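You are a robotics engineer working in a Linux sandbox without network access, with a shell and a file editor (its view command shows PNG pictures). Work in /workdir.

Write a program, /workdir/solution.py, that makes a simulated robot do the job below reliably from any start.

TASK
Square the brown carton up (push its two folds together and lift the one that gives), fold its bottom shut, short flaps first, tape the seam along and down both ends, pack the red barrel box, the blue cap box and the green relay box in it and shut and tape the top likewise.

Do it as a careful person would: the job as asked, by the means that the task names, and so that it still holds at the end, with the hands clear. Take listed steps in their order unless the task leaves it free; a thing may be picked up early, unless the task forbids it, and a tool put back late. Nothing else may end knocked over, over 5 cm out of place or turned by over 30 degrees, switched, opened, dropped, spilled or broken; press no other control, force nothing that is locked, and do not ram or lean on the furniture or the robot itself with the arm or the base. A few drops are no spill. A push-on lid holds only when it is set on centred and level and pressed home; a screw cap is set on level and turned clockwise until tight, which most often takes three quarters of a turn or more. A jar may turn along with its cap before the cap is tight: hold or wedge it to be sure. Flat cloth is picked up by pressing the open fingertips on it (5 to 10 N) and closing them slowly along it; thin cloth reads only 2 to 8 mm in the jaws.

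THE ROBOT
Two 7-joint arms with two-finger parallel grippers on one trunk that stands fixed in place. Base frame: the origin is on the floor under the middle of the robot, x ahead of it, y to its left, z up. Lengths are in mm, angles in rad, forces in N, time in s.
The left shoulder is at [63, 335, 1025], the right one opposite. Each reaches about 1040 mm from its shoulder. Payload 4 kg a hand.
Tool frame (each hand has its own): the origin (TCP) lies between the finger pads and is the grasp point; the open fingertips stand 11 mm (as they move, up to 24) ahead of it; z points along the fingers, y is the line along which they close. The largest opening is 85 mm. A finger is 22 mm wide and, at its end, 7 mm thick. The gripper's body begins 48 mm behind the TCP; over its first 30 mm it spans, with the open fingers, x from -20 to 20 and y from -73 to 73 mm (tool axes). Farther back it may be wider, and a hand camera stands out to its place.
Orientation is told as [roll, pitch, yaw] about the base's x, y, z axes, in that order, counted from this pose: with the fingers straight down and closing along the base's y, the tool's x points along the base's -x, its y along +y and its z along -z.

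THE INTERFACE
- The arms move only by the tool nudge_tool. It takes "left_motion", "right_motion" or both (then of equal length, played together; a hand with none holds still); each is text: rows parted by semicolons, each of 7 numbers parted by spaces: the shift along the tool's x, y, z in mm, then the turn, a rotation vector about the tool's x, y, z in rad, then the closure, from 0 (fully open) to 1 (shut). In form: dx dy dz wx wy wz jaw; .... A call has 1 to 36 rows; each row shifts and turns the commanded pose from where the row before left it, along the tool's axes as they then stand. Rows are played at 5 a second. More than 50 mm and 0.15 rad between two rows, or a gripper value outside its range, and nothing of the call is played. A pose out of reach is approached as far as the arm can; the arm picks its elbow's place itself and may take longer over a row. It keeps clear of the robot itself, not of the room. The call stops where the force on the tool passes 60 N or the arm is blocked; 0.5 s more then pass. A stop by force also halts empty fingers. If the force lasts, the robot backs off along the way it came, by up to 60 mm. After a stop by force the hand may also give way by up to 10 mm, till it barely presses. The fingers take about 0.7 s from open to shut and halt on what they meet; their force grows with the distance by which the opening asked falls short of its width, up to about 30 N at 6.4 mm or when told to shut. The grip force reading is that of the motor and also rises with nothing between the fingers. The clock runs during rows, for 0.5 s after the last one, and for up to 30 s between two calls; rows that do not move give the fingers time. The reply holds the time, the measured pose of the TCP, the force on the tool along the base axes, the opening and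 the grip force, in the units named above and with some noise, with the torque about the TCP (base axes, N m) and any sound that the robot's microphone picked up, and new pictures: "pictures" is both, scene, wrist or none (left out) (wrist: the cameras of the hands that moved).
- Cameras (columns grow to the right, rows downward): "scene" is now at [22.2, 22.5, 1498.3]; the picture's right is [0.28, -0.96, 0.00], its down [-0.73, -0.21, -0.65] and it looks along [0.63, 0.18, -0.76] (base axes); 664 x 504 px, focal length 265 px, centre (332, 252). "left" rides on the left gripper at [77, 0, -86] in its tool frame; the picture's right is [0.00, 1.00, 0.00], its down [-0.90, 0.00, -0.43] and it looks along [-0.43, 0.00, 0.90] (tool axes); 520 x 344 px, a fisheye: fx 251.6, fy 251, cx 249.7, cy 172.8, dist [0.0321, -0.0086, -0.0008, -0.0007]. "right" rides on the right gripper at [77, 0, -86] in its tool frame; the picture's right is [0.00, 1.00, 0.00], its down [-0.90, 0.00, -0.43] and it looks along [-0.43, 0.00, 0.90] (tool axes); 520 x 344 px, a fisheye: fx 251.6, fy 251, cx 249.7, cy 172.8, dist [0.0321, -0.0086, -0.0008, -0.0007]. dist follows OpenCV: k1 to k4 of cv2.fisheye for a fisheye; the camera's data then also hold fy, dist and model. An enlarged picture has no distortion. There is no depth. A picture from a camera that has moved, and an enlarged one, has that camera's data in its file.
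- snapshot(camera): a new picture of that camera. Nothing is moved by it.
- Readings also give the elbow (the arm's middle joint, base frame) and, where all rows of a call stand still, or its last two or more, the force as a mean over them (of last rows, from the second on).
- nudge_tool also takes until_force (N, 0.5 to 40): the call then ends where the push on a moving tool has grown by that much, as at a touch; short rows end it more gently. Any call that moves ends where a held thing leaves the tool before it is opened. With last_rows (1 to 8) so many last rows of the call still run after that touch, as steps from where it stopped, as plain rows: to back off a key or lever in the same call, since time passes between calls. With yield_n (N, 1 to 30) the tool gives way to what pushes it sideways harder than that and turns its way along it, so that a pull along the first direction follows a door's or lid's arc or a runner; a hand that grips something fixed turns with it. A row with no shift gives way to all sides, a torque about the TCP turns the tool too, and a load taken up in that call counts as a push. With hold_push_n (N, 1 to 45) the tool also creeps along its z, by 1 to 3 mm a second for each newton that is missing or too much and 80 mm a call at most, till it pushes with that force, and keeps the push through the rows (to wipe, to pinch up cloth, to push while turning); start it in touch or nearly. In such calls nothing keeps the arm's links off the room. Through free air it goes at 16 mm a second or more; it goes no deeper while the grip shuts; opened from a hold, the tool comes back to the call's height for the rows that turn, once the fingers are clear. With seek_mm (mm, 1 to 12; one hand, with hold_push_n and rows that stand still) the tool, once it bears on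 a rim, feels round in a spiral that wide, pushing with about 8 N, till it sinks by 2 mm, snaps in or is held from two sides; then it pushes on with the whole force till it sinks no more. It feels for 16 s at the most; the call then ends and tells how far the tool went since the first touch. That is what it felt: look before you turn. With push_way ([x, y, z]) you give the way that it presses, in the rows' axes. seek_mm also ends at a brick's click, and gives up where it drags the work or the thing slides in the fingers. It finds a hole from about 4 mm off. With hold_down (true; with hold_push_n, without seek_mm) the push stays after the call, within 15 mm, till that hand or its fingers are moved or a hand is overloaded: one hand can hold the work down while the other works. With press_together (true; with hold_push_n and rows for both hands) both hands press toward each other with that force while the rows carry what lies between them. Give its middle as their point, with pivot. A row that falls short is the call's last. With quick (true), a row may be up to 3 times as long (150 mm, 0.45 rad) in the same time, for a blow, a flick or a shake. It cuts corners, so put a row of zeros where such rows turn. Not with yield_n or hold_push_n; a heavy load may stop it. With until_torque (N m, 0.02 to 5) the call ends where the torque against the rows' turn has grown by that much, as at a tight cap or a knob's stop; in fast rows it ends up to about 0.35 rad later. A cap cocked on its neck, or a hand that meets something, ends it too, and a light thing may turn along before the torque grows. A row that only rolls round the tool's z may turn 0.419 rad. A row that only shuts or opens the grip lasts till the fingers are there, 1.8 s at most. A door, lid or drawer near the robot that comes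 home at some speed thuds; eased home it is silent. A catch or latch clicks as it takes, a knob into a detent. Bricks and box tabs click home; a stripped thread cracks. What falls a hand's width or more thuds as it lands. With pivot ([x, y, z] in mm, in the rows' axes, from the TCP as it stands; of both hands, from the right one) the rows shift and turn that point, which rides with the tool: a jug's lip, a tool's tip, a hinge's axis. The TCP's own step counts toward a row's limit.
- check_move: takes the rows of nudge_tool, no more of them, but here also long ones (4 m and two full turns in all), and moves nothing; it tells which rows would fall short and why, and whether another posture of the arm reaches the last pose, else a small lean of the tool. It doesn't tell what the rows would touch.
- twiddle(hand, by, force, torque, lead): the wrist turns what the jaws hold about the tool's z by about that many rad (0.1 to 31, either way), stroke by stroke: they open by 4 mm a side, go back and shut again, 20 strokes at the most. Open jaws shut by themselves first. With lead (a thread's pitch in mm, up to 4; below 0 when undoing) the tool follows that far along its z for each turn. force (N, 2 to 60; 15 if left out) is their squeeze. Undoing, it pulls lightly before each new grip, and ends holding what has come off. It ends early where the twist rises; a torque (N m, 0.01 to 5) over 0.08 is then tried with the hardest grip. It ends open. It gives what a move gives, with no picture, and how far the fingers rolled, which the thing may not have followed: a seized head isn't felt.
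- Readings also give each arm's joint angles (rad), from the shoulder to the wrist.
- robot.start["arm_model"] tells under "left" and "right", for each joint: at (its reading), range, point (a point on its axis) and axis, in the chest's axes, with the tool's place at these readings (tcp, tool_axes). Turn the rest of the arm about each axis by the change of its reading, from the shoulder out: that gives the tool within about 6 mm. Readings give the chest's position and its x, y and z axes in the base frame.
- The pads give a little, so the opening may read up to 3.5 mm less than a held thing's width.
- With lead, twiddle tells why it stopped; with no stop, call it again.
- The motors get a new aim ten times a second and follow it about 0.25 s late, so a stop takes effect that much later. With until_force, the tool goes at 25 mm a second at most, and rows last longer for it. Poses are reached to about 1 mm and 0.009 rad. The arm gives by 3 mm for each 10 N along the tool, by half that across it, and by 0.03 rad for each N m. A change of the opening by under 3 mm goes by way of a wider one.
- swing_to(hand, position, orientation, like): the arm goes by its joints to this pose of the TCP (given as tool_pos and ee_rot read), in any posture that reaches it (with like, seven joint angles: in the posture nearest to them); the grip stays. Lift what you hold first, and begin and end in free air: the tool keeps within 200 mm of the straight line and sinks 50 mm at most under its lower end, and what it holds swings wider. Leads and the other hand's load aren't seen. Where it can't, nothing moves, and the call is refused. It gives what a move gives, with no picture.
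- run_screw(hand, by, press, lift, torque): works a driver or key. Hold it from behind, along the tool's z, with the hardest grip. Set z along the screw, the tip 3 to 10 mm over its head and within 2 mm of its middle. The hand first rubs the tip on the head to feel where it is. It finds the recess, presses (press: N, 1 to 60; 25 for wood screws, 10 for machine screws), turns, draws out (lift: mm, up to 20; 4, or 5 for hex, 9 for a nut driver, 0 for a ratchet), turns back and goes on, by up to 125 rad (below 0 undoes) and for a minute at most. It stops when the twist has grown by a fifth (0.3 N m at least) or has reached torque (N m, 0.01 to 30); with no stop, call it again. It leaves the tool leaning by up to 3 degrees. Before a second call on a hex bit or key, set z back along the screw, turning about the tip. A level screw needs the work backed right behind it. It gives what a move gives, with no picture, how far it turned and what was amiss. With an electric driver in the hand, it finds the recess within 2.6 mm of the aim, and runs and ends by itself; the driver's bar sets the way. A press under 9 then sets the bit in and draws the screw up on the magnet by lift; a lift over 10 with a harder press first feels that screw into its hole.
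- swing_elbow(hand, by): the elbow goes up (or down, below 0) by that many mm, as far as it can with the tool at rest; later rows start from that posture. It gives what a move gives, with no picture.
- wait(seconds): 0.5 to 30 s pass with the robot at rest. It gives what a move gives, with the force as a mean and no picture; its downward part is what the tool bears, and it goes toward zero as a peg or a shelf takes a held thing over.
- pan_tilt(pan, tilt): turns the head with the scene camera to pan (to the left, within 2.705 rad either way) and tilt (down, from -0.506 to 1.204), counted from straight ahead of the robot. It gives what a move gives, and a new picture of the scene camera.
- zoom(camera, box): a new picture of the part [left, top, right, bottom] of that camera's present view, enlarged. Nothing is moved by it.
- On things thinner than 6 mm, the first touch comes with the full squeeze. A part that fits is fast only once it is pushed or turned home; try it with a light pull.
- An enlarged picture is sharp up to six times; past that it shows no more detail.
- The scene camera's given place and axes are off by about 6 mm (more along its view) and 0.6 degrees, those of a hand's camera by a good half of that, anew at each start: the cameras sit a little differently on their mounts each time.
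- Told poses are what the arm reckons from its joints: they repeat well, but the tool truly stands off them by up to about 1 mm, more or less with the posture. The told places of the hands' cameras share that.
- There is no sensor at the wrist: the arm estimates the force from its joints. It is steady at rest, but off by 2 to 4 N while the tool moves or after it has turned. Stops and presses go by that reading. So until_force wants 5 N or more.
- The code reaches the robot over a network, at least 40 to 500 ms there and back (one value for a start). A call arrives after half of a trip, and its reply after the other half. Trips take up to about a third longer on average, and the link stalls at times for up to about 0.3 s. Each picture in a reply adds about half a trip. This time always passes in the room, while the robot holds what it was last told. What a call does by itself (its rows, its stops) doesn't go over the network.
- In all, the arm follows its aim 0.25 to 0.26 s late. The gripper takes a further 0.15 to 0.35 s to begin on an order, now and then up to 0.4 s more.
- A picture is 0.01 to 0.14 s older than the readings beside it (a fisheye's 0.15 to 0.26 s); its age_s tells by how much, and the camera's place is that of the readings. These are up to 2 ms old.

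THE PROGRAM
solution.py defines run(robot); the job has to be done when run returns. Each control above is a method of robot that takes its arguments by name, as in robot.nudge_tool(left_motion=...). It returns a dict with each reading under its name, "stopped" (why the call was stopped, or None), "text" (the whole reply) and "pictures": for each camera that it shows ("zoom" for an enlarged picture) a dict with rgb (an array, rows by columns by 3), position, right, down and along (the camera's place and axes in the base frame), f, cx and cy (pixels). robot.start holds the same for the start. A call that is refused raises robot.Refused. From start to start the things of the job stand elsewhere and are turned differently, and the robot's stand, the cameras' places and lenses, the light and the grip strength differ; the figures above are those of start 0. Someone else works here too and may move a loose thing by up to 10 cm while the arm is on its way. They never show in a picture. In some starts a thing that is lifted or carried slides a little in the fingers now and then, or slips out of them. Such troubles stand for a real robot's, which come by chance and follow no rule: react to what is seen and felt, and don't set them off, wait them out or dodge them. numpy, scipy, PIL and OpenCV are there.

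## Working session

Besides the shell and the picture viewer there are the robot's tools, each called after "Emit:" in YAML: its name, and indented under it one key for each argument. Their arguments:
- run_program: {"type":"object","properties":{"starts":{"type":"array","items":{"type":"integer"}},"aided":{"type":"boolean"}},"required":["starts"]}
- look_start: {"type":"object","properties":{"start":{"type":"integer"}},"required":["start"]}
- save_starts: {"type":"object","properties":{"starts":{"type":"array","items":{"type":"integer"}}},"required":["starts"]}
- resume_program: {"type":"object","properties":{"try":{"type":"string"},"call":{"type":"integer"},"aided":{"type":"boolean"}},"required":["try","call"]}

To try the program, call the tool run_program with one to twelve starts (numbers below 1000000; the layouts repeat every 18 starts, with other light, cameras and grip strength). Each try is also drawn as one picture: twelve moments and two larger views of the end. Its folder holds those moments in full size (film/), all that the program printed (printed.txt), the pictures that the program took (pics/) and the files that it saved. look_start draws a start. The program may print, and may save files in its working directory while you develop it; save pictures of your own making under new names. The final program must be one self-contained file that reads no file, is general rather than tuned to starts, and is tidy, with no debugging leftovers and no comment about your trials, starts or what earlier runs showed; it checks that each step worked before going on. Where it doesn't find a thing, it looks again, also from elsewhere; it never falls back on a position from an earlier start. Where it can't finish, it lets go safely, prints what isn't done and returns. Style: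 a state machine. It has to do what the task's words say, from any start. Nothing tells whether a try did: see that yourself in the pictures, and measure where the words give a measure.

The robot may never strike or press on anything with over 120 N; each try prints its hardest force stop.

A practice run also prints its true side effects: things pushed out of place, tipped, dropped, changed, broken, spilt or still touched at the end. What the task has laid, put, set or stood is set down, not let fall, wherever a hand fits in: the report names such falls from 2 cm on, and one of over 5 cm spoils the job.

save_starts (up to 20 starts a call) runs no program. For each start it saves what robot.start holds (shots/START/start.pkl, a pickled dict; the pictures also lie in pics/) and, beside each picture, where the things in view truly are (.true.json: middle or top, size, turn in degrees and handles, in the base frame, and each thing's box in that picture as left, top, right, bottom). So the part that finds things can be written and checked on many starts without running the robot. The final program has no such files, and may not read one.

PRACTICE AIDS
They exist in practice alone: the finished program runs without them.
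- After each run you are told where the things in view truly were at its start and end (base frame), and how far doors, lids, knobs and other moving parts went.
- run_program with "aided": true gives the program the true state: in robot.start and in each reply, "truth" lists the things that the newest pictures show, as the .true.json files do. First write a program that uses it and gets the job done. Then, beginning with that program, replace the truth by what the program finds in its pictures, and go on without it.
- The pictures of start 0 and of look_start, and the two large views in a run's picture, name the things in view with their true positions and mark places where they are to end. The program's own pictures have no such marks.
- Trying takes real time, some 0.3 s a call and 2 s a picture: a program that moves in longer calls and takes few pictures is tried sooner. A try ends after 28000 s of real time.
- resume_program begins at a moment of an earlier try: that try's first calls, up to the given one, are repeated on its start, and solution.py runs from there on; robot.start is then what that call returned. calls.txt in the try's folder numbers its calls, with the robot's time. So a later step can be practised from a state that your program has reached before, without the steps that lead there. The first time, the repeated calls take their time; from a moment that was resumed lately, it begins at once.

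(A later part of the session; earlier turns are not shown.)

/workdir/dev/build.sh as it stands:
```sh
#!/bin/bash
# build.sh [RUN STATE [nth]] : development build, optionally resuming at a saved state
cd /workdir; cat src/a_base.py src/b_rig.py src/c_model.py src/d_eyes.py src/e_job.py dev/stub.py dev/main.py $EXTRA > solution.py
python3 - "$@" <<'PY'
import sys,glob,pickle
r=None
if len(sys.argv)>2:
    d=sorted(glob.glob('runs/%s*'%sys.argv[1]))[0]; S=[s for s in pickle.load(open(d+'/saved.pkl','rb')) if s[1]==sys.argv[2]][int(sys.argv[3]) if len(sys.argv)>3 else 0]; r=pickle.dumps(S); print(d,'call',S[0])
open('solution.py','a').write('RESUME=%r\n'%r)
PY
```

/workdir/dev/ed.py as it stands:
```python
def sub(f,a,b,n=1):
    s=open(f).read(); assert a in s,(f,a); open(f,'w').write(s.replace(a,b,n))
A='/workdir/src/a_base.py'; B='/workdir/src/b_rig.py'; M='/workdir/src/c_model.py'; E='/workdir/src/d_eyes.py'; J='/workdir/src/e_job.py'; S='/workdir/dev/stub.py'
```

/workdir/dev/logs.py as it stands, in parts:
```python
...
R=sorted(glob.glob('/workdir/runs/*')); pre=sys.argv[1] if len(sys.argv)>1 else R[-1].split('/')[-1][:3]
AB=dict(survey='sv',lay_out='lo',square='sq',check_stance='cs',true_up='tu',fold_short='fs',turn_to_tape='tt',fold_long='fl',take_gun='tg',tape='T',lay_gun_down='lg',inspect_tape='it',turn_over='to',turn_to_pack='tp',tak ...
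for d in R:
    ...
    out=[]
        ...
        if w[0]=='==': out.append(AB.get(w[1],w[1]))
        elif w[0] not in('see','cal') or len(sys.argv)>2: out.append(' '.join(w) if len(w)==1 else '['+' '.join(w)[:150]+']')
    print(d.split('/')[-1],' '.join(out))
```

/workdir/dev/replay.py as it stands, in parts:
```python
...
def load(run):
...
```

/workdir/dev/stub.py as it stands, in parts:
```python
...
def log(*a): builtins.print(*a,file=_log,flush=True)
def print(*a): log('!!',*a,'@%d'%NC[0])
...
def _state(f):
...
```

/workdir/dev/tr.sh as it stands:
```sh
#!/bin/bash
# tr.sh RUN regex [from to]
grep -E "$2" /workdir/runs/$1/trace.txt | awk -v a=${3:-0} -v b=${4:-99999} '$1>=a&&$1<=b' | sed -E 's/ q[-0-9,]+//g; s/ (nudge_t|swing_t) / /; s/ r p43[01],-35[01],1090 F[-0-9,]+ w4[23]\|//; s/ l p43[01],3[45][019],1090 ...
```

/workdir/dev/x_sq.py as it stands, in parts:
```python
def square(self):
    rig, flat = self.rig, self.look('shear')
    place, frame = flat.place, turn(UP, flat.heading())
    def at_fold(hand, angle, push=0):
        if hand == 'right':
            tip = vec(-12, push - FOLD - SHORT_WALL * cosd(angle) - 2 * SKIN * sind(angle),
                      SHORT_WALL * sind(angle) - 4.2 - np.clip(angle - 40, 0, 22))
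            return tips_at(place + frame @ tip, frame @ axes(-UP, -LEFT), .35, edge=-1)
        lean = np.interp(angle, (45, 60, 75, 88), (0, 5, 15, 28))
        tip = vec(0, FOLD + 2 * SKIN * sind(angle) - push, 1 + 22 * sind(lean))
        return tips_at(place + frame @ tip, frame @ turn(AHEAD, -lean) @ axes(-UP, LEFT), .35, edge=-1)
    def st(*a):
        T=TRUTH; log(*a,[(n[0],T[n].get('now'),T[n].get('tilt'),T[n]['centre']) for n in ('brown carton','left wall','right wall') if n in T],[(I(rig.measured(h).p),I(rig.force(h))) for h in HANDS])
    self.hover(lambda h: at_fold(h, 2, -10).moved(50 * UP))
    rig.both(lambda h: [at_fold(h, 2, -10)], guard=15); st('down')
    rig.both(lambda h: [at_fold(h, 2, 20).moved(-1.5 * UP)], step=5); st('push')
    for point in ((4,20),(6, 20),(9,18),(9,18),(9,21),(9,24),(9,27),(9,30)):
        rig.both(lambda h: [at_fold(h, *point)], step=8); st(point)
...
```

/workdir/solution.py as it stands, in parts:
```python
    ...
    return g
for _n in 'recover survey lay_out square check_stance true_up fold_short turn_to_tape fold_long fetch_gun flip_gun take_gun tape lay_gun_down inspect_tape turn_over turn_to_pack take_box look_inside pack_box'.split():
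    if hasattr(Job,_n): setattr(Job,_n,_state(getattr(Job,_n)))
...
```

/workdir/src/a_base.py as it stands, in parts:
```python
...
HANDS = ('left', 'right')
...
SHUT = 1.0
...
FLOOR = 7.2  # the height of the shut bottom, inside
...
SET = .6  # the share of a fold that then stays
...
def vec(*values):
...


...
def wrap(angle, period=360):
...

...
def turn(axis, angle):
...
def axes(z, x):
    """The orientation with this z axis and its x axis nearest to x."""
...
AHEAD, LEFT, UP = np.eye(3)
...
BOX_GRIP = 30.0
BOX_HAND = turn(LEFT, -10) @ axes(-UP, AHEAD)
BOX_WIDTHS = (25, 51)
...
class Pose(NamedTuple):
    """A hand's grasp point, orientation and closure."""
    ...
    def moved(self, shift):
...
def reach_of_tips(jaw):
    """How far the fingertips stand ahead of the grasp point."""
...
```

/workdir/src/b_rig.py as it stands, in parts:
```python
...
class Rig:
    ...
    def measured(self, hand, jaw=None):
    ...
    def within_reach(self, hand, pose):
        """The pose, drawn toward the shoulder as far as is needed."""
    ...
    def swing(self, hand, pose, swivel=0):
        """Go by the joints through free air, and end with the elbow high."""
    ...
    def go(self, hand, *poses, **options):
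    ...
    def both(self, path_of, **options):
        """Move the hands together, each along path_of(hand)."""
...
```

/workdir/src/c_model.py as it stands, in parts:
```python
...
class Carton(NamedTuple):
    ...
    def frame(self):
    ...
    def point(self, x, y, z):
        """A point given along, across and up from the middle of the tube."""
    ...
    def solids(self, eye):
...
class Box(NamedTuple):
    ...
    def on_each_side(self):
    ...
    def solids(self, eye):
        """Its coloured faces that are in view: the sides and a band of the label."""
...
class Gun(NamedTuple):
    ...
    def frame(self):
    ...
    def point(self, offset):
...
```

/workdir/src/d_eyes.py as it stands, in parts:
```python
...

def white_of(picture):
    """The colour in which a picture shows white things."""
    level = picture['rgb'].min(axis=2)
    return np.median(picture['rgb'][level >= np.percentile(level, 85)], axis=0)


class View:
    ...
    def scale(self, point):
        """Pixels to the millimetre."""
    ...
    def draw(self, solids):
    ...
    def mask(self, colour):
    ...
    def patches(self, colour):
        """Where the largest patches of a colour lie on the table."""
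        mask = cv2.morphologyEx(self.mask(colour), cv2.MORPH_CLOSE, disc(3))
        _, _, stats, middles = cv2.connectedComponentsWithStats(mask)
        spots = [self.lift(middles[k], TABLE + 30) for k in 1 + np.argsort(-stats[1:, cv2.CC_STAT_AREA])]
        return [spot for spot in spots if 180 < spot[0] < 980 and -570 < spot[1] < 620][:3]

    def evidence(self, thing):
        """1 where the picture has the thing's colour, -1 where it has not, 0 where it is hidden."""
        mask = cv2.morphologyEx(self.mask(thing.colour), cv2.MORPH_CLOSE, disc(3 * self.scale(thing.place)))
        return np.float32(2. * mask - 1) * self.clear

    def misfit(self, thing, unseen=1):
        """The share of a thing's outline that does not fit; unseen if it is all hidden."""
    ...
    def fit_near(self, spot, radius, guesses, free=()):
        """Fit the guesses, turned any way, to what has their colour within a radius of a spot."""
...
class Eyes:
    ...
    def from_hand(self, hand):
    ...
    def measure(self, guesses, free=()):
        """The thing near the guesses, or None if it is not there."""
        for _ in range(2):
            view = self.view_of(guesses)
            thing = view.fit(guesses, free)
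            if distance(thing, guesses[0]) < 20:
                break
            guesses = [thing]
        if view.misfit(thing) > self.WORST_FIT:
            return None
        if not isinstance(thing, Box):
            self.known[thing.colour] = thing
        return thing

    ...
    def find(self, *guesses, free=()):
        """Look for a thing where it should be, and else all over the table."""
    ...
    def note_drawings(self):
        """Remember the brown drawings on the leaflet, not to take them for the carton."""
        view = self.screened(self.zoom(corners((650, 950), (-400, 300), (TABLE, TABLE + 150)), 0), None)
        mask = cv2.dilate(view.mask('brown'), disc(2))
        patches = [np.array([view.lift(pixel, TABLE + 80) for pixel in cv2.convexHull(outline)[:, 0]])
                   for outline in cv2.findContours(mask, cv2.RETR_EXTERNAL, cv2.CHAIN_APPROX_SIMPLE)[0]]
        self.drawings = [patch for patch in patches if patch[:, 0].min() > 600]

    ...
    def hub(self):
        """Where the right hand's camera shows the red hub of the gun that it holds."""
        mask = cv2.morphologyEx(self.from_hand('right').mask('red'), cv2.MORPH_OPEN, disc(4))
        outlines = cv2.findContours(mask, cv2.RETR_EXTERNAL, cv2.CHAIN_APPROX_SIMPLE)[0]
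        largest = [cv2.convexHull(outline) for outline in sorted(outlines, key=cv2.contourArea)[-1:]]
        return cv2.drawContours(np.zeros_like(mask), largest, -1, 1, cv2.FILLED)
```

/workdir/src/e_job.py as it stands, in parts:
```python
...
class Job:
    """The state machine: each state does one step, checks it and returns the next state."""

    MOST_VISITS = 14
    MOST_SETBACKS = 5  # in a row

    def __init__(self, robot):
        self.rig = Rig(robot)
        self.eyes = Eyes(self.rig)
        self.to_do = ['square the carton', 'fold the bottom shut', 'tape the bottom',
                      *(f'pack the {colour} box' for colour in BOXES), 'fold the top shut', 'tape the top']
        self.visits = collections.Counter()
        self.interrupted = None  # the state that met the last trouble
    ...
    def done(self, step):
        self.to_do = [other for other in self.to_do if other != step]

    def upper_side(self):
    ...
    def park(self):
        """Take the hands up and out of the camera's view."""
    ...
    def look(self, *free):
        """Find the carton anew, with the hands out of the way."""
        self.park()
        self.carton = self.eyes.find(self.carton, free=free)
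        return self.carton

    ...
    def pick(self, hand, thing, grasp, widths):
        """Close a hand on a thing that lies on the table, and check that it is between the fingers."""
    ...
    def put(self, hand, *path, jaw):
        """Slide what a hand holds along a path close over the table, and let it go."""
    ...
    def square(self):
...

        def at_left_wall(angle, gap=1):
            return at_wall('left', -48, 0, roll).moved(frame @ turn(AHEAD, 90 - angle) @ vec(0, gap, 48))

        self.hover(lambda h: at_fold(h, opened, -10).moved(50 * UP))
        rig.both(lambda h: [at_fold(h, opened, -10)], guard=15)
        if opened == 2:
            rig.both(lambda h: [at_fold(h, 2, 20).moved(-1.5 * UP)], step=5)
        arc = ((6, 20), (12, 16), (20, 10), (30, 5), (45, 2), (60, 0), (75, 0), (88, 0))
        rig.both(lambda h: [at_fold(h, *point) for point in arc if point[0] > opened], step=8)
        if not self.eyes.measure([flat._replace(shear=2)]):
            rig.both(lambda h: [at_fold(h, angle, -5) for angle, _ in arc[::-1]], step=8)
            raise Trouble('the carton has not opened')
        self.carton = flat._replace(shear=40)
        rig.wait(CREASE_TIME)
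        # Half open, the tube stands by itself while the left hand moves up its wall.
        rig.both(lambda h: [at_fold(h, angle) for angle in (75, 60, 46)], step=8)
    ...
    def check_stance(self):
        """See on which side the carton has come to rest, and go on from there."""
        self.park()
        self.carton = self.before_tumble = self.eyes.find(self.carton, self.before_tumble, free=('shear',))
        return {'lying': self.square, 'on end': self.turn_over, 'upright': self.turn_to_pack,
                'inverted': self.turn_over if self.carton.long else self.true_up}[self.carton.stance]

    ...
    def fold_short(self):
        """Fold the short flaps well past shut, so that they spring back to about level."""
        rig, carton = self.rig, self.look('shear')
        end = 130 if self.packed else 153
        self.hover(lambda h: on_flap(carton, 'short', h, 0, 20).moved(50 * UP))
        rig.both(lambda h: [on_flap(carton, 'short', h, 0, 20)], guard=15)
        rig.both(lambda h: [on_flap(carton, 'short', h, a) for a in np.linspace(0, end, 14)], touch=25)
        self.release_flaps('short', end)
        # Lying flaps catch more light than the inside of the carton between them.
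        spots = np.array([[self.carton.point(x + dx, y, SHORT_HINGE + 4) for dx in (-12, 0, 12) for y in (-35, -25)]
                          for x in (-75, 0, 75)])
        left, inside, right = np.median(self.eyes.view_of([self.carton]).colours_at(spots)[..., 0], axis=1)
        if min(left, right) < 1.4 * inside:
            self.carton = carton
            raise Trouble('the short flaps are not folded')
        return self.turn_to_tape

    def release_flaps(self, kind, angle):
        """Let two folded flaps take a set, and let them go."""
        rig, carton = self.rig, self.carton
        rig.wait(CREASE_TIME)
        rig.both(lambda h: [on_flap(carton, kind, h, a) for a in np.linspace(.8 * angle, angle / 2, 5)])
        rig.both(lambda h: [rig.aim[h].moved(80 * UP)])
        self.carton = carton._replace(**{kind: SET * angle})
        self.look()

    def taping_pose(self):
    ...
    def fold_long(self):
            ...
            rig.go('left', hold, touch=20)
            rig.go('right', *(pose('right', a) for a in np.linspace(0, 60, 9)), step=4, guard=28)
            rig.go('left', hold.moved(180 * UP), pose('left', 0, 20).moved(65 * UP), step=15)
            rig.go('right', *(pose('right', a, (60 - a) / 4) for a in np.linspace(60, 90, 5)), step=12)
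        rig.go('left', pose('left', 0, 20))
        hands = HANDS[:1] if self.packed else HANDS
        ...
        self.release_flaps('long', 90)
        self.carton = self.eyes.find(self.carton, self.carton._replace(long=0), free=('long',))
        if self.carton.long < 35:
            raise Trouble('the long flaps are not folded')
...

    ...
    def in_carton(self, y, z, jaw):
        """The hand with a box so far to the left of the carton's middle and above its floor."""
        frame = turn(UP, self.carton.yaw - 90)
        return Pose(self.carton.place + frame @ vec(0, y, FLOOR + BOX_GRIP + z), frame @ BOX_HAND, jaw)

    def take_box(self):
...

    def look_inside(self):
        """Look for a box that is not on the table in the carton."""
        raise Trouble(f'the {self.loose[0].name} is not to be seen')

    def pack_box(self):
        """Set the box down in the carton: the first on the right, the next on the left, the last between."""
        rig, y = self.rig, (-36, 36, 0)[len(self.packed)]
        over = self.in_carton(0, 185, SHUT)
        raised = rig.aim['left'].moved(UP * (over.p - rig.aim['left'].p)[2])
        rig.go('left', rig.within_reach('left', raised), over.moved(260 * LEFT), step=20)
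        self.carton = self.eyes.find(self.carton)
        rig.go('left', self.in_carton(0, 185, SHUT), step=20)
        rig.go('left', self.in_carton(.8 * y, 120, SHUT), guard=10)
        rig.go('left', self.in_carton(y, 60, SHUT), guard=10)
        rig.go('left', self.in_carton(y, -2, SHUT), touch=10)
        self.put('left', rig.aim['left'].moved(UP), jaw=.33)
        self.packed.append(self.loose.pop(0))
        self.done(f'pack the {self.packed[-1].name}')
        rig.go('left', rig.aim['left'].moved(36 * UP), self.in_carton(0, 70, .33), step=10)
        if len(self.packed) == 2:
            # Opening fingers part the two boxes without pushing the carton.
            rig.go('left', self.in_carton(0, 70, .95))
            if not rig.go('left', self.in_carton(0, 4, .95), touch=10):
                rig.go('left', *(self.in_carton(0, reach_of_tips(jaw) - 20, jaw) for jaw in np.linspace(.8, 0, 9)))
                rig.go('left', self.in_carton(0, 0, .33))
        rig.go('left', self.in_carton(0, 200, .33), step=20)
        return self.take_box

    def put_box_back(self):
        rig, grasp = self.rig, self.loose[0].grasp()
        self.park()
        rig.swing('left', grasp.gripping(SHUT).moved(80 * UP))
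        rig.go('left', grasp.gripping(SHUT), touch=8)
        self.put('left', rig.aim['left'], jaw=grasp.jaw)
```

```bash
cd /workdir && cat runs/049*/log.txt | cut -c1-330
```

```text
== square 57
  see m lying 581,-2,91,88,0,0 m0.05 e-2,1,0
  see c lying 581,-1,91,88,0,0 m0.04 e-2,2,0
down [('b', None, 0, [583.0, -3.0, 742.0]), ('l', 2.0, None, [582.0, 32.0, 748.0]), ('r', 2.0, None, [585.0, -188.0, 744.0])] [('578,129,761', '-1,0,-1'), ('574,-283,761', '0,0,0')]
push [('b', None, 0, [583.0, -3.0, 742.0]), ('l', 2.0, None, [582.0, 32.0, 748.0]), ('r', 2.0, None, [585.0, -188.0, 744.0])] [('579,118,760', '-3,26,6'), ('575,-272,761', '0,-25,3')]
(4, 20) [('b', None, 0, [583.0, -3.0, 742.0]), ('l', 2.8, None, [582.0, 33.0, 750.0]), ('r', 2.8, None, [585.0, -188.0, 747.0])] [('579,118,760', '-2,26,5'), ('574,-272,765', '1,-24,0')]
(6, 20) [('b', None, 0, [583.0, -3.0, 742.0]), ('l', 5.6, None, [582.0, 33.0, 753.0]), ('r', 5.6, None, [585.0, -188.0, 749.0])] [('579,118,760', '-2,26,4'), ('575,-272,770', '-1,-23,0')]
(9, 18) [('b', None, 0, [583.0, -3.0, 742.0]), ('l', 9.1, None, [582.0, 34.0, 757.0]), ('r', 9.0, None, [585.0, -187.0, 754.0])] [('579,118,760', '0,22,2'), ('575,-271,779', '0,-21,0')]
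(9, 18) [('b', None, 0, [583.0, -3.0, 742.0]), ('l', 9.1, None, [582.0, 34.0, 757.0]), ('r', 9.0, None, [585.0, -187.0, 754.0])] [('579,118,760', '0,22,2'), ('575,-271,779', '0,-21,0')]
(9, 21) [('b', None, 0, [583.0, -3.0, 742.0]), ('l', 9.2, None, [582.0, 34.0, 758.0]), ('r', 9.2, None, [585.0, -187.0, 754.0])] [('579,118,760', '-1,26,2'), ('575,-271,780', '0,-25,1')]
(9, 24) [('b', None, 0, [583.0, -3.0, 742.0]), ('l', 9.2, None, [582.0, 34.0, 758.0]), ('r', 9.2, None, [585.0, -187.0, 754.0])] [('579,118,760', '-2,29,3'), ('575,-271,780', '-2,-29,3')]
(9, 27) [('b', None, 0, [583.0, -3.0, 742.0]), ('l', 9.4, None, [583.0, 34.0, 758.0]), ('r', 9.4, None, [585.0, -187.0, 754.0])] [('579,118,760', '-3,32,3'), ('575,-270,780', '-2,-33,3')]
(9, 30) [('b', None, 0, [583.0, -3.0, 742.0]), ('l', 9.4, None, [583.0, 34.0, 758.0]), ('r', 9.4, None, [586.0, -187.0, 754.0])] [('579,118,760', '-5,36,6'), ('575,-270,780', '-1,-36,4')]
```

```bash
cd /workdir && python3 - <<'E'
exec(open('dev/ed.py').read())
for f in (J,'dev/x_sq.py'):
    sub(f,"frame @ axes(-UP, -LEFT), .35, edge=-1)","frame @ turn(AHEAD, -4) @ axes(-UP, -LEFT), .35, edge=-1)")
    sub(f,"(45, 60, 75, 88), (0, 5, 15, 28))","(60, 75, 88), (5, 15, 28))")
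s=open('dev/x_sq.py').read()
s=s[:s.index("    rig.both(lambda h: [at_fold(h, 2, 20)")]+'''    for push in (6,10,14,18,22):
        rig.both(lambda h: [at_fold(h, 2, push).moved(-1.5 * UP)], step=5); log([np.degrees(rig.measured(h).R[1,2]).round(1) for h in HANDS])
        rig.both(lambda h: [at_fold(h, 9, push)], step=8); st(push)
        rig.both(lambda h: [at_fold(h, 2, push),at_fold(h, 2, -5)], step=8); st(0)
Job.square=_state(square)
'''
open('dev/x_sq.py','w').write(s)
E
EXTRA=dev/x_sq.py dev/build.sh 047_start10 square
```

```text
runs/047_start10 call 56
```

Emit:
resume_program:
  try: "047_start10"
  call: 56
  aided: true

```text
start 10: the program ran to its end; ended at 141 s after 25 calls; force stops 0; side effects: none; picture: runs/050_start10/film.png
truly, at the start (base frame, mm): brown carton middle [626.0, -5.0, 742.0], turned -75.0 degrees; red barrel box middle [527.0, 199.0, 755.0], turned -140.0 degrees; brown carton inside top [586.0, -16.0, 818.0], turned -75.0 degrees; blue cap box middle [683.0, 193.0, 758.0], turned 76.0 degrees; green relay box middle [681.0, 364.0, 756.0], turned 117.0 degrees; brown carton back bottom flap middle [583.0, -172.0, 751.0], turned to 0.0 degrees (shut 90.0, open 0.0); brown carton back wall middle [666.0, -149.0, 751.0], turned to 178.0 degrees (shut 90.0, open 0.0); brown carton front bottom flap middle [543.0, -28.0, 742.0], turned to 0.0 degrees (shut 90.0, open 0.0); brown carton left bottom flap middle [537.0, 7.0, 748.0], turned to 0.0 degrees (shut 90.0, open 0.0); brown carton left wall middle [617.0, 29.0, 748.0], turned to 2.0 degrees (shut 90.0, open 0.0); brown carton back top flap middle [749.0, -126.0, 751.0], turned to 0.0 degrees (shut 90.0, open 0.0); red tape gun middle [659.0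, -381.0, 769.0], turned 10.0 degrees; brown carton front top flap middle [709.0, 18.0, 742.0], turned to 0.0 degrees (shut 90.0, open 0.0); brown carton left top flap middle [696.0, 51.0, 748.0], turned to 0.0 degrees (shut 90.0, open 0.0)
truly, at the end (base frame, mm): brown carton middle [581.0, -2.0, 742.0], turned -89.0 degrees; red barrel box middle [527.0, 199.0, 755.0], turned -140.0 degrees; brown carton inside top [539.0, -3.0, 818.0], turned -89.0 degrees; blue cap box middle [683.0, 193.0, 758.0], turned 76.0 degrees; green relay box middle [681.0, 364.0, 756.0], turned 117.0 degrees; brown carton right wall middle [583.0, -187.0, 744.0], turned to 2.0 degrees (shut 90.0, open 0.0); brown carton left wall middle [581.0, 33.0, 748.0], turned to 2.0 degrees (shut 90.0, open 0.0); brown carton right bottom flap middle [501.0, -188.0, 744.0], turned to 0.1 degrees (shut 90.0, open 0.0); brown carton left bottom flap middle [498.0, 32.0, 748.0], turned to 0.0 degrees (shut 90.0, open 0.0); brown carton left top flap middle [663.0, 34.0, 748.0], turned to 0.0 degrees (shut 90.0, open 0.0); brown carton back wall middle [583.0, -152.0, 751.0], turned to 178.0 degrees (shut 90.0, open 0.0); brown carton right top flap middle [666.0, -186.0, 744.0], turned to 0.1 degrees (shut 90.0, open 0.0); red tape gun middle [659.0, -381.0, 769.0], turned 10.0 degrees; brown carton back bottom flap middle [497.0, -153.0, 751.0], turned to 0.0 degrees (shut 90.0, open 0.0); brown carton front bottom flap middle [495.0, -3.0, 742.0], turned to 0.1 degrees (shut 90.0, open 0.0); brown carton front top flap middle [667.0, -1.0, 742.0], turned to 0.1 degrees (shut 90.0, open 0.0)
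truly, parts that move: brown carton back bottom flap turns from 90 (shut) to 0 (open) degrees: 0 at the start, 0 to 0 on the way, 0 at the end; brown carton back wall turns from 90 (shut) to 0 (open) degrees: 178 at the start, 171 to 178 on the way, 178 at the end; brown carton front bottom flap turns from 90 (shut) to 0 (open) degrees: 0 at the start, 0 to 0.1 on the way, 0.1 at the end; brown carton left bottom flap turns from 90 (shut) to 0 (open) degrees: 0 at the start, 0 to 0 on the way, 0 at the end; brown carton left wall turns from 90 (shut) to 0 (open) degrees: 2 at the start, 2 to 9 on the way, 2 at the end; brown carton back top flap turns from 90 (shut) to 0 (open) degrees: 0 at the start, 0 to 0 on the way, 0 at the end; brown carton front top flap turns from 90 (shut) to 0 (open) degrees: 0 at the start, 0 to 0.1 on the way, 0.1 at the end; brown carton left top flap turns from 90 (shut) to 0 (open) degrees: 0 at the start, 0 to 0 on the way, 0 at the end
```

```bash
cd /workdir && cat runs/050*/log.txt | sed -E 's/\[[-0-9., ]+\]\)/)/g' | cut -c1-330
```

```text
== square 57
  see m lying 581,-2,91,88,0,0 m0.05 e-2,1,0
  see c lying 581,-2,91,88,0,0 m0.04 e-2,1,0
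down [('b', None, 0, ), ('l', 2.0, None, ), ('r', 2.0, None, )] [('578,130,761', '-2,0,-2'), ('574,-282,761', '2,1,1')]
[np.float64(-4.3), np.float64(-4.4)]
6 [('b', None, 3, ), ('l', 2.0, None, ), ('r', 2.0, None, )] [('578,121,761', '-2,9,-1'), ('574,-271,779', '2,-8,0')]
0 [('b', None, 0, ), ('l', 2.0, None, ), ('r', 2.0, None, )] [('578,126,762', '0,0,-2'), ('575,-276,762', '1,1,0')]
[np.float64(-4.1), np.float64(-4.6)]
10 [('b', None, 3, ), ('l', 2.4, None, ), ('r', 2.4, None, )] [('579,121,762', '-3,14,0'), ('575,-270,780', '0,-14,0')]
0 [('b', None, 0, ), ('l', 2.0, None, ), ('r', 2.0, None, )] [('578,125,762', '-3,0,-2'), ('575,-276,761', '2,0,0')]
[np.float64(-4.1), np.float64(-4.9)]
14 [('b', None, 3, ), ('l', 2.0, None, ), ('r', 2.0, None, )] [('579,121,762', '-4,17,0'), ('575,-270,779', '2,-18,-1')]
0 [('b', None, 0, ), ('l', 2.0, None, ), ('r', 2.0, None, )] [('578,126,762', '-1,3,-3'), ('574,-276,762', '0,1,0')]
[np.float64(-3.6), np.float64(-5.1)]
18 [('b', None, 0, ), ('l', 8.7, None, ), ('r', 8.7, None, )] [('580,120,761', '-4,25,3'), ('574,-270,779', '1,-21,1')]
0 [('b', None, 0, ), ('l', 2.0, None, ), ('r', 2.0, None, )] [('578,126,762', '0,1,-1'), ('574,-276,761', '0,1,0')]
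[np.float64(-3.1), np.float64(-5.4)]
22 [('b', None, 0, ), ('l', 9.0, None, ), ('r', 9.0, None, )] [('581,120,762', '-2,29,5'), ('574,-269,780', '0,-27,2')]
0 [('b', None, 0, ), ('l', 2.0, None, ), ('r', 2.0, None, )] [('578,125,762', '-2,1,-1'), ('573,-276,762', '1,1,0')]
```

```bash
cd /workdir
python3 - <<'E'
exec(open('dev/ed.py').read())
sub(J,"at_fold(h, 2, 20).moved","at_fold(h, 2, 28).moved")
sub(J,"((6, 20), (12, 16), (20, 10),","((5, 28), (9, 28), (14, 20), (20, 10),")
sub(J,"MOST_VISITS = 14\n","MOST_VISITS = 7  # to a state, between two finished steps\n")
sub(J,"""        self.to_do = [other for other in self.to_do if other != step]
""","""        if step in self.to_do:
            self.to_do.remove(step)
            self.visits.clear()
""")
sub(J,"""        self.carton = carton._replace(**{kind: SET * angle})
        self.look()
""","""        self.park()
        self.carton = self.eyes.find(carton._replace(**{kind: SET * angle}), carton, free=('long',))
""")
sub(J,"""        self.carton = self.eyes.find(self.carton, self.carton._replace(long=0), free=('long',))
""","")
sub(J,"""        if min(left, right) < 1.4 * inside:
            self.carton = carton
""","""        if not self.carton.short or min(left, right) < 1.4 * inside:
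""")
sub(J,"self.turn_over if self.carton.long else self.true_up","self.turn_over if self.carton.long > 45 else self.true_up")
s=open(J).read()
a=s.index("    def look_inside"); b=s.index("    def put_box_back")
s=s[:a]+'''    def look_inside(self):
        """Look in the carton for a box that is not on the table, and take it up again."""
        rig, box = self.rig, self.loose[0]
        rig.swing('left', self.in_carton(0, 200, .3).moved(-30 * AHEAD))
        view, floor = self.eyes.from_hand('left'), self.carton.place + FLOOR * UP
        view.clear = view.draw(self.carton.solids(view.eye)[:1])
        if np.sum(view.mask(box.colour)) < 200 * view.scale(floor) ** 2:
            print(f'look_inside: the {box.name} is not to be seen')
            return self.take_box
        box = view.fit_near(floor + 20 * UP, 140, box._replace(place=floor).on_each_side())
        if view.misfit(box) < 2 * self.eyes.WORST_FIT and abs(wrap(box.yaw, 180)) < 35 and self.visits[self.look_inside] < 3:
            y = (box.place - floor) @ self.carton.frame() @ AHEAD
            self.pick('left', box, self.in_carton(y, 0, .25), BOX_WIDTHS)
            return self.pack_box
        return self.count_packed()

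    def pack_box(self):
        """Set the box down in the carton: the first on the right, the next on the left, the last between."""
        rig, y = self.rig, (-44, 44, 0)[len(self.packed)]
        over = self.in_carton(0, 185, SHUT)
        raised = rig.aim['left'].moved(UP * (over.p - rig.aim['left'].p)[2])
        rig.go('left', rig.within_reach('left', raised), over.moved(260 * LEFT), step=20)
        self.carton = self.eyes.find(self.carton)
        rig.go('left', self.in_carton(0, 185, SHUT), step=20)
        rig.go('left', self.in_carton(.8 * y, 120, SHUT), guard=12)
        rig.go('left', self.in_carton(y, 60, SHUT), guard=12)
        rig.go('left', self.in_carton(y, -1, SHUT), touch=12)
        if (rig.aim['left'].p - self.in_carton(y, 0, SHUT).p)[2] > 22 and self.visits[self.pack_box] < 3:
            print('pack_box: another box is in the way')
            self.put_box_back()
            return self.make_room
        self.put('left', rig.aim['left'].moved(UP), jaw=.33)
        rig.go('left', rig.aim['left'].moved(36 * UP), self.in_carton(0, 70, .33), self.in_carton(0, 200, .33), step=15)
        return self.count_packed()

    def count_packed(self):
        self.packed.append(self.loose.pop(0))
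        self.done(f'pack the {self.packed[-1].name}')
        return self.make_room if len(self.packed) == 2 else self.take_box

    def make_room(self):
        """Part the boxes with opening fingers, which does not push the carton away."""
        rig = self.rig
        rig.swing('left', self.in_carton(0, 200, .95))
        rig.go('left', self.in_carton(0, 70, .95), step=15)
        if not rig.go('left', self.in_carton(0, 4, .95), touch=20):
            rig.go('left', *(self.in_carton(0, reach_of_tips(jaw) - 20, jaw) for jaw in np.linspace(.8, 0, 9)))
            rig.go('left', self.in_carton(0, 0, .33))
        rig.go('left', self.in_carton(0, 200, .33), step=20)
        return self.take_box

'''+s[b:]
s=s.replace("""        return Pose(self.carton.place + frame @ vec(0, y, FLOOR + BOX_GRIP + z), frame @ BOX_HAND, jaw)
""","""        point = self.carton.place + frame @ vec(0, y, FLOOR + BOX_GRIP + z)
        return Pose(point, frame @ turn(AHEAD, y / 9) @ BOX_HAND, jaw)
""")
open(J,'w').write(s)
sub(E,"""        return [spot for spot in spots if 180 < spot[0] < 980 and -570 < spot[1] < 620][:3]
""","""        return list(filter(on_table, spots))[:3]
""")
sub(E,"""def white_of(""","""def on_table(point):
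    return 180 < point[0] < 980 and -570 < point[1] < 620


def white_of(""")
sub(E,"if view.misfit(thing) > self.WORST_FIT:","if view.misfit(thing) > self.WORST_FIT or not on_table(thing.place):")
sub(E,"""        return np.float32(2. * mask - 1) * self.clear
""","""        cv2.drawContours(mask, outlines_of(mask), -1, 1, cv2.FILLED)
        return np.float32(2. * mask - 1) * self.clear
""")
sub(E,"""def on_table(""","""def outlines_of(mask):
    return cv2.findContours(mask, cv2.RETR_EXTERNAL, cv2.CHAIN_APPROX_SIMPLE)[0]


def on_table(""")
sub(E,"for outline in cv2.findContours(mask, cv2.RETR_EXTERNAL, cv2.CHAIN_APPROX_SIMPLE)[0]]","for outline in outlines_of(mask)]")
sub(E,"""        outlines = cv2.findContours(mask, cv2.RETR_EXTERNAL, cv2.CHAIN_APPROX_SIMPLE)[0]
        largest = [cv2.convexHull(outline) for outline in sorted(outlines, key""","""        largest = [cv2.convexHull(outline) for outline in sorted(outlines_of(mask), key""")
E
cat > /tmp/a.py <<'E'
exec(open('dev/replay.py').read())
import collections
for run in ('047_start0','047_start7','047_start2','047_start4'):
    D=collections.defaultdict(list)
    for m in load(run):
        if m['who']=='measure' and m['m']<.24:
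            v=view(m); r=m['r']; D[getattr(r,'stance',r.colour)].append((m['m'],v.misfit(r)))
    print(run,{k:np.max(x,axis=0).round(2).tolist() for k,x in D.items()})
E
python3 /tmp/a.py; python3 dev/sim.py 7 10 2>&1 | tail -20 | cut -c1-300
```

```text
047_start0 {'lying': [0.09, 0.09], 'orange and red': [0.16, 0.19], 'red': [0.05, 0.05], 'green': [0.1, 0.1], 'blue': [0.11, 0.11], 'inverted': [0.2, 0.2]}
047_start7 {'lying': [0.06, 0.06], 'orange and red': [0.12, 0.16], 'red': [0.04, 0.04], 'green': [0.1, 0.1], 'blue': [0.12, 0.12], 'inverted': [0.11, 0.11], 'on end': [0.1, 0.1], 'upright': [0.13, 0.08]}
047_start2 {'lying': [0.08, 0.08], 'orange and red': [0.14, 0.16], 'red': [0.05, 0.05], 'green': [0.08, 0.08], 'blue': [0.12, 0.12], 'inverted': [0.12, 0.1], 'on end': [0.08, 0.08], 'upright': [0.16, 0.16]}
047_start4 {'lying': [0.06, 0.06], 'orange and red': [0.12, 0.18], 'red': [0.05, 0.05], 'green': [0.11, 0.11], 'blue': [0.09, 0.09], 'inverted': [0.11, 0.1], 'on end': [0.09, 0.09], 'upright': [0.17, 0.11]}
7 n37/11  j6l=1(fold_long:391) lim6r=3(tape:464) gap=-5(fold_long:386) handle_x=12(tape:453)
10 n35/18  gap=-5(fold_long:386)
```

```bash
cd /workdir && python3 - <<'E'
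exec(open('dev/ed.py').read())
sub(J,"""        rig = self.rig
        rig.swing('left', self.in_carton(0, 200, .95))
""","""        rig = self.rig
        self.look()
        rig.swing('left', self.in_carton(0, 200, .95))
""")
sub(S,"look_inside pack_box'","look_inside pack_box make_room'")
sub('dev/logs.py',"recover='rec'","recover='rec',make_room='mr'")
sub('dev/logs.py',"        elif w[0] not in","        elif len(sys.argv)<3 and (re.fullmatch(r'H\\d',w[0]) or w[0]=='!!' and w[2]=='stopped' or w[:3]==['SEE','m','lying'] and len(out)==1): pass\n        elif w[0] not in")
sub('dev/logs.py',"' '.join(w)[:150]","' '.join(w).replace('stopped in ','').replace('the force on the tool','F').replace(' hand','')[:90]")
sub('dev/logs.py',"' '.join(out))","' '.join(out).replace('sv lo lo sq cs tu tu fs tt fl tg T','A').replace('to cs to cs tp tb pb tb pb mr tb pb tb fs tt fl tg T','B')[:9999 if len(sys.argv)>2 else 1300])")
E
dev/build.sh; python3 -m pyflakes solution.py 2>/dev/null | head
```

```text
(no output)
```

Emit:
run_program:
  starts: [5,6,8,9,11,12,13,14,15,16,17,10]
  aided: true

```text
start 5: the program ran to its end; ended at 1404 s after 509 calls; force stops 0; side effects: none; picture: runs/051_start5/film.png
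truly, at the start (base frame, mm): brown carton middle [495.0, -15.0, 742.0], turned -90.0 degrees; red barrel box middle [408.0, 259.0, 755.0], turned 60.0 degrees; brown carton inside top [453.0, -15.0, 818.0], turned -90.0 degrees; blue cap box middle [473.0, 152.0, 758.0], turned 174.0 degrees; green relay box middle [650.0, 190.0, 756.0], turned -86.0 degrees; brown carton back wall middle [495.0, -165.0, 751.0], turned to 178.0 degrees (shut 90.0, open 0.0); brown carton back top flap middle [581.0, -165.0, 751.0], turned to 0.0 degrees (shut 90.0, open 0.0); brown carton back bottom flap middle [409.0, -165.0, 751.0], turned to 0.0 degrees (shut 90.0, open 0.0); brown carton front top flap middle [581.0, -15.0, 742.0], turned to 0.0 degrees (shut 90.0, open 0.0); brown carton left wall middle [495.0, 20.0, 748.0], turned to 2.0 degrees (shut 90.0, open 0.0); brown carton left top flap middle [577.0, 20.0, 748.0], turned to 0.0 degrees (shut 90.0, open 0.0); brown carton front bottom flap middle [409.0, -15.0, 742.0], turned to 0.0 degrees (shut 90.0, open 0.0); brown carton left bottom flap middle [413.0, 20.0, 748.0], turned to 0.0 degrees (shut 90.0, open 0.0); leaflet middle [819.0, -90.0, 873.0], turned -90.0 degrees; red tape gun middle [509.0, -431.0, 769.0], turned 10.0 degrees
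truly, at the end (base frame, mm): brown carton middle [402.0, -4.0, 790.0], turned 15.0 degrees; red barrel box middle [347.0, -95.0, 762.0], turned -74.0 degrees; brown carton inside top [422.0, -78.0, 748.0], turned 15.0 degrees; blue cap box middle [500.0, -56.0, 765.0], turned 104.0 degrees; green relay box middle [423.0, -77.0, 760.0], turned 105.0 degrees; brown carton back top flap middle [433.0, -115.0, 838.0], turned to 90.1 degrees (shut 90.0, open 0.0); red tape gun middle [509.0, -428.0, 769.0], turned 11.0 degrees; brown carton back wall middle [443.0, -152.0, 790.0], turned to 90.4 degrees (shut 90.0, open 0.0); brown carton left top flap middle [352.0, -97.0, 834.0], turned to 90.0 degrees (shut 90.0, open 0.0); brown carton right top flap middle [494.0, -59.0, 834.0], turned to 90.0 degrees (shut 90.0, open 0.0); brown carton front top flap middle [412.0, -41.0, 838.0], turned to 90.3 degrees (shut 90.0, open 0.0); brown carton left wall middle [315.0, -107.0, 790.0], turned to 89.6 degrees (shut 90.0, open 0.0); brown carton back bottom flap middle [433.0, -115.0, 742.0], turned to 90.1 degrees (shut 90.0, open 0.0); brown carton left bottom flap middle [352.0, -97.0, 745.0], turned to 89.8 degrees (shut 90.0, open 0.0); brown carton right wall middle [531.0, -49.0, 790.0], turned to 89.6 degrees (shut 90.0, open 0.0)
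truly, parts that move: brown carton back wall turns from 90 (shut) to 0 (open) degrees: 178 at the start, 45 to 178 on the way, 90.4 at the end; brown carton back top flap turns from 90 (shut) to 0 (open) degrees: 0 at the start, -0.7 to 90.3 on the way, 90.1 at the end; brown carton back bottom flap turns from 90 (shut) to 0 (open) degrees: 0 at the start, 0 to 90.5 on the way, 90.1 at the end; brown carton front top flap turns from 90 (shut) to 0 (open) degrees: 0 at the start, -3.3 to 90.3 on the way, 90.3 at the end; brown carton left wall turns from 90 (shut) to 0 (open) degrees: 2 at the start, 2 to 135 on the way, 89.6 at the end; brown carton left top flap turns from 90 (shut) to 0 (open) degrees: 0 at the start, 0 to 127.4 on the way, 90 at the end; brown carton front bottom flap turns from 90 (shut) to 0 (open) degrees: 0 at the start, 0 to 90.6 on the way, 90.1 at the end; brown carton left bottom flap turns from 90 (shut) to 0 (open) degrees: 0 at the start, 0 to 143.4 on the way, 89.8 at the end

start 6: the program ran to its end; ended at 1104 s after 483 calls; force stops 0; side effects: none; picture: runs/051_start6/film.png
truly, at the start (base frame, mm): brown carton middle [587.0, 12.0, 742.0], turned -73.0 degrees; red barrel box middle [417.0, 188.0, 755.0], turned -97.0 degrees; brown carton inside top [547.0, -1.0, 818.0], turned -73.0 degrees; blue cap box middle [542.0, 264.0, 758.0], turned 111.0 degrees; green relay box middle [701.0, 217.0, 756.0], turned 92.0 degrees; brown carton back bottom flap middle [549.0, -157.0, 751.0], turned to 0.0 degrees (shut 90.0, open 0.0); brown carton front bottom flap middle [504.0, -14.0, 742.0], turned to 0.0 degrees (shut 90.0, open 0.0); brown carton left bottom flap middle [498.0, 21.0, 748.0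], turned to 0.0 degrees (shut 90.0, open 0.0); brown carton back wall middle [632.0, -131.0, 751.0], turned to 178.0 degrees (shut 90.0, open 0.0); brown carton left wall middle [576.0, 45.0, 748.0], turned to 2.0 degrees (shut 90.0, open 0.0); brown carton left top flap middle [655.0, 70.0, 748.0], turned to 0.0 degrees (shut 90.0, open 0.0); brown carton back top flap middle [714.0, -106.0, 751.0], turned to 0.0 degrees (shut 90.0, open 0.0); brown carton front top flap middle [669.0, 38.0, 742.0], turned to 0.0 degrees (shut 90.0, open 0.0); red tape gun middle [559.0, -381.0, 769.0], turned 10.0 degrees
truly, at the end (base frame, mm): brown carton middle [465.0, -5.0, 790.0], turned 7.0 degrees; red barrel box middle [397.0, -89.0, 762.0], turned 99.0 degrees; brown carton inside top [474.0, -81.0, 748.0], turned 7.0 degrees; blue cap box middle [554.0, -69.0, 765.0], turned -83.0 degrees; green relay box middle [475.0, -82.0, 760.0], turned -83.0 degrees; brown carton back top flap middle [480.0, -119.0, 838.0], turned to 90.2 degrees (shut 90.0, open 0.0); red tape gun middle [562.0, -380.0, 769.0], turned 10.0 degrees; brown carton back wall middle [485.0, -157.0, 790.0], turned to 90.6 degrees (shut 90.0, open 0.0); brown carton left top flap middle [402.0, -90.0, 834.0], turned to 90.0 degrees (shut 90.0, open 0.0); brown carton right top flap middle [548.0, -73.0, 834.0], turned to 90.0 degrees (shut 90.0, open 0.0); brown carton front top flap middle [470.0, -43.0, 838.0], turned to 90.3 degrees (shut 90.0, open 0.0); brown carton left wall middle [364.0, -95.0, 790.0], turned to 89.4 degrees (shut 90.0, open 0.0); brown carton back bottom flap middle [480.0, -119.0, 742.0], turned to 90.0 degrees (shut 90.0, open 0.0); brown carton left bottom flap middle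 [402.0, -90.0, 745.0], turned to 89.7 degrees (shut 90.0, open 0.0); brown carton right wall middle [586.0, -68.0, 790.0], turned to 89.4 degrees (shut 90.0, open 0.0); wide-bore barrel middle [550.0, -610.0, 752.0], turned -90.0 degrees
truly, parts that move: brown carton back bottom flap turns from 90 (shut) to 0 (open) degrees: 0 at the start, -0.3 to 90.4 on the way, 90 at the end; brown carton front bottom flap turns from 90 (shut) to 0 (open) degrees: 0 at the start, -0.5 to 90.4 on the way, 90 at the end; brown carton left bottom flap turns from 90 (shut) to 0 (open) degrees: 0 at the start, -0.3 to 148.2 on the way, 89.7 at the end; brown carton back wall turns from 90 (shut) to 0 (open) degrees: 178 at the start, 45 to 178 on the way, 90.6 at the end; brown carton left wall turns from 90 (shut) to 0 (open) degrees: 2 at the start, 2 to 135 on the way, 89.4 at the end; brown carton left top flap turns from 90 (shut) to 0 (open) degrees: 0 at the start, 0 to 126.7 on the way, 90 at the end; brown carton back top flap turns from 90 (shut) to 0 (open) degrees: 0 at the start, -1.5 to 90.3 on the way, 90.2 at the end; brown carton front top flap turns from 90 (shut) to 0 (open) degrees: 0 at the start, -3.5 to 90.3 on the way, 90.3 at the end

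start 8: the program ran to its end; ended at 1227 s after 525 calls; force stops 0; side effects: none; picture: runs/051_start8/film.png
truly, at the start (base frame, mm): red barrel box middle [365.0, 296.0, 755.0], turned 135.0 degrees; brown carton inside top [488.0, 69.0, 818.0], turned -117.0 degrees; blue cap box middle [455.0, 422.0, 758.0], turned -97.0 degrees; green relay box middle [561.0, 238.0, 756.0], turned 43.0 degrees; brown carton back bottom flap middle [380.0, -44.0, 751.0], turned to 0.0 degrees (shut 90.0, open 0.0); brown carton back wall middle [457.0, -84.0, 751.0], turned to 178.0 degrees (shut 90.0, open 0.0); brown carton front bottom flap middle [449.0, 89.0, 742.0], turned to 0.0 degrees (shut 90.0, open 0.0); brown carton left bottom flap middle [468.0, 118.0, 748.0], turned to 0.0 degrees (shut 90.0, open 0.0); brown carton left wall middle [542.0, 81.0, 748.0], turned to 2.0 degrees (shut 90.0, open 0.0); brown carton back top flap middle [534.0, -123.0, 751.0], turned to 0.0 degrees (shut 90.0, open 0.0); brown carton front top flap middle [602.0, 10.0, 742.0], turned to 0.0 degrees (shut 90.0, open 0.0); brown carton left top flap middle [615.0, 43.0, 748.0], turned to 0.0 degrees (shut 90.0, open 0.0)
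truly, at the end (base frame, mm): brown carton middle [405.0, 35.0, 790.0], turned 14.0 degrees; red barrel box middle [346.0, -53.0, 762.0], turned 104.0 degrees; brown carton inside top [423.0, -39.0, 748.0], turned 14.0 degrees; blue cap box middle [501.0, -18.0, 765.0], turned 103.0 degrees; green relay box middle [422.0, -34.0, 760.0], turned -77.0 degrees; red tape gun middle [512.0, -327.0, 769.0], turned 10.0 degrees; brown carton back top flap middle [432.0, -77.0, 838.0], turned to 90.2 degrees (shut 90.0, open 0.0); brown carton back wall middle [441.0, -114.0, 790.0], turned to 89.8 degrees (shut 90.0, open 0.0); brown carton left top flap middle [351.0, -57.0, 834.0], turned to 90.0 degrees (shut 90.0, open 0.0); wide-bore barrel middle [500.0, -560.0, 752.0], turned -90.0 degrees; brown carton right top flap middle [494.0, -22.0, 834.0], turned to 90.0 degrees (shut 90.0, open 0.0); brown carton left wall middle [314.0, -66.0, 790.0], turned to 90.2 degrees (shut 90.0, open 0.0); brown carton front top flap middle [414.0, -2.0, 838.0], turned to 90.4 degrees (shut 90.0, open 0.0); wide-bore barrel middle [430.0, -630.0, 752.0], turned -10.0 degrees; brown carton back bottom flap middle [432.0, -77.0, 742.0], turned to 90.1 degrees (shut 90.0, open 0.0)
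truly, parts that move: brown carton back bottom flap turns from 90 (shut) to 0 (open) degrees: 0 at the start, -0.3 to 91 on the way, 90.1 at the end; brown carton back wall turns from 90 (shut) to 0 (open) degrees: 178 at the start, 45.8 to 178 on the way, 89.8 at the end; brown carton front bottom flap turns from 90 (shut) to 0 (open) degrees: 0 at the start, 0 to 90.9 on the way, 90.1 at the end; brown carton left bottom flap turns from 90 (shut) to 0 (open) degrees: 0 at the start, -0.3 to 166.7 on the way, 89.8 at the end; brown carton left wall turns from 90 (shut) to 0 (open) degrees: 2 at the start, 2 to 134.2 on the way, 90.2 at the end; brown carton back top flap turns from 90 (shut) to 0 (open) degrees: 0 at the start, -1.5 to 90.3 on the way, 90.2 at the end; brown carton front top flap turns from 90 (shut) to 0 (open) degrees: 0 at the start, -4.2 to 90.4 on the way, 90.4 at the end; brown carton left top flap turns from 90 (shut) to 0 (open) degrees: 0 at the start, 0 to 126.9 on the way, 90 at the end

start 9: the program ran to its end; ended at 1287 s after 480 calls; force stops 0; side effects: none; picture: runs/051_start9/film.png
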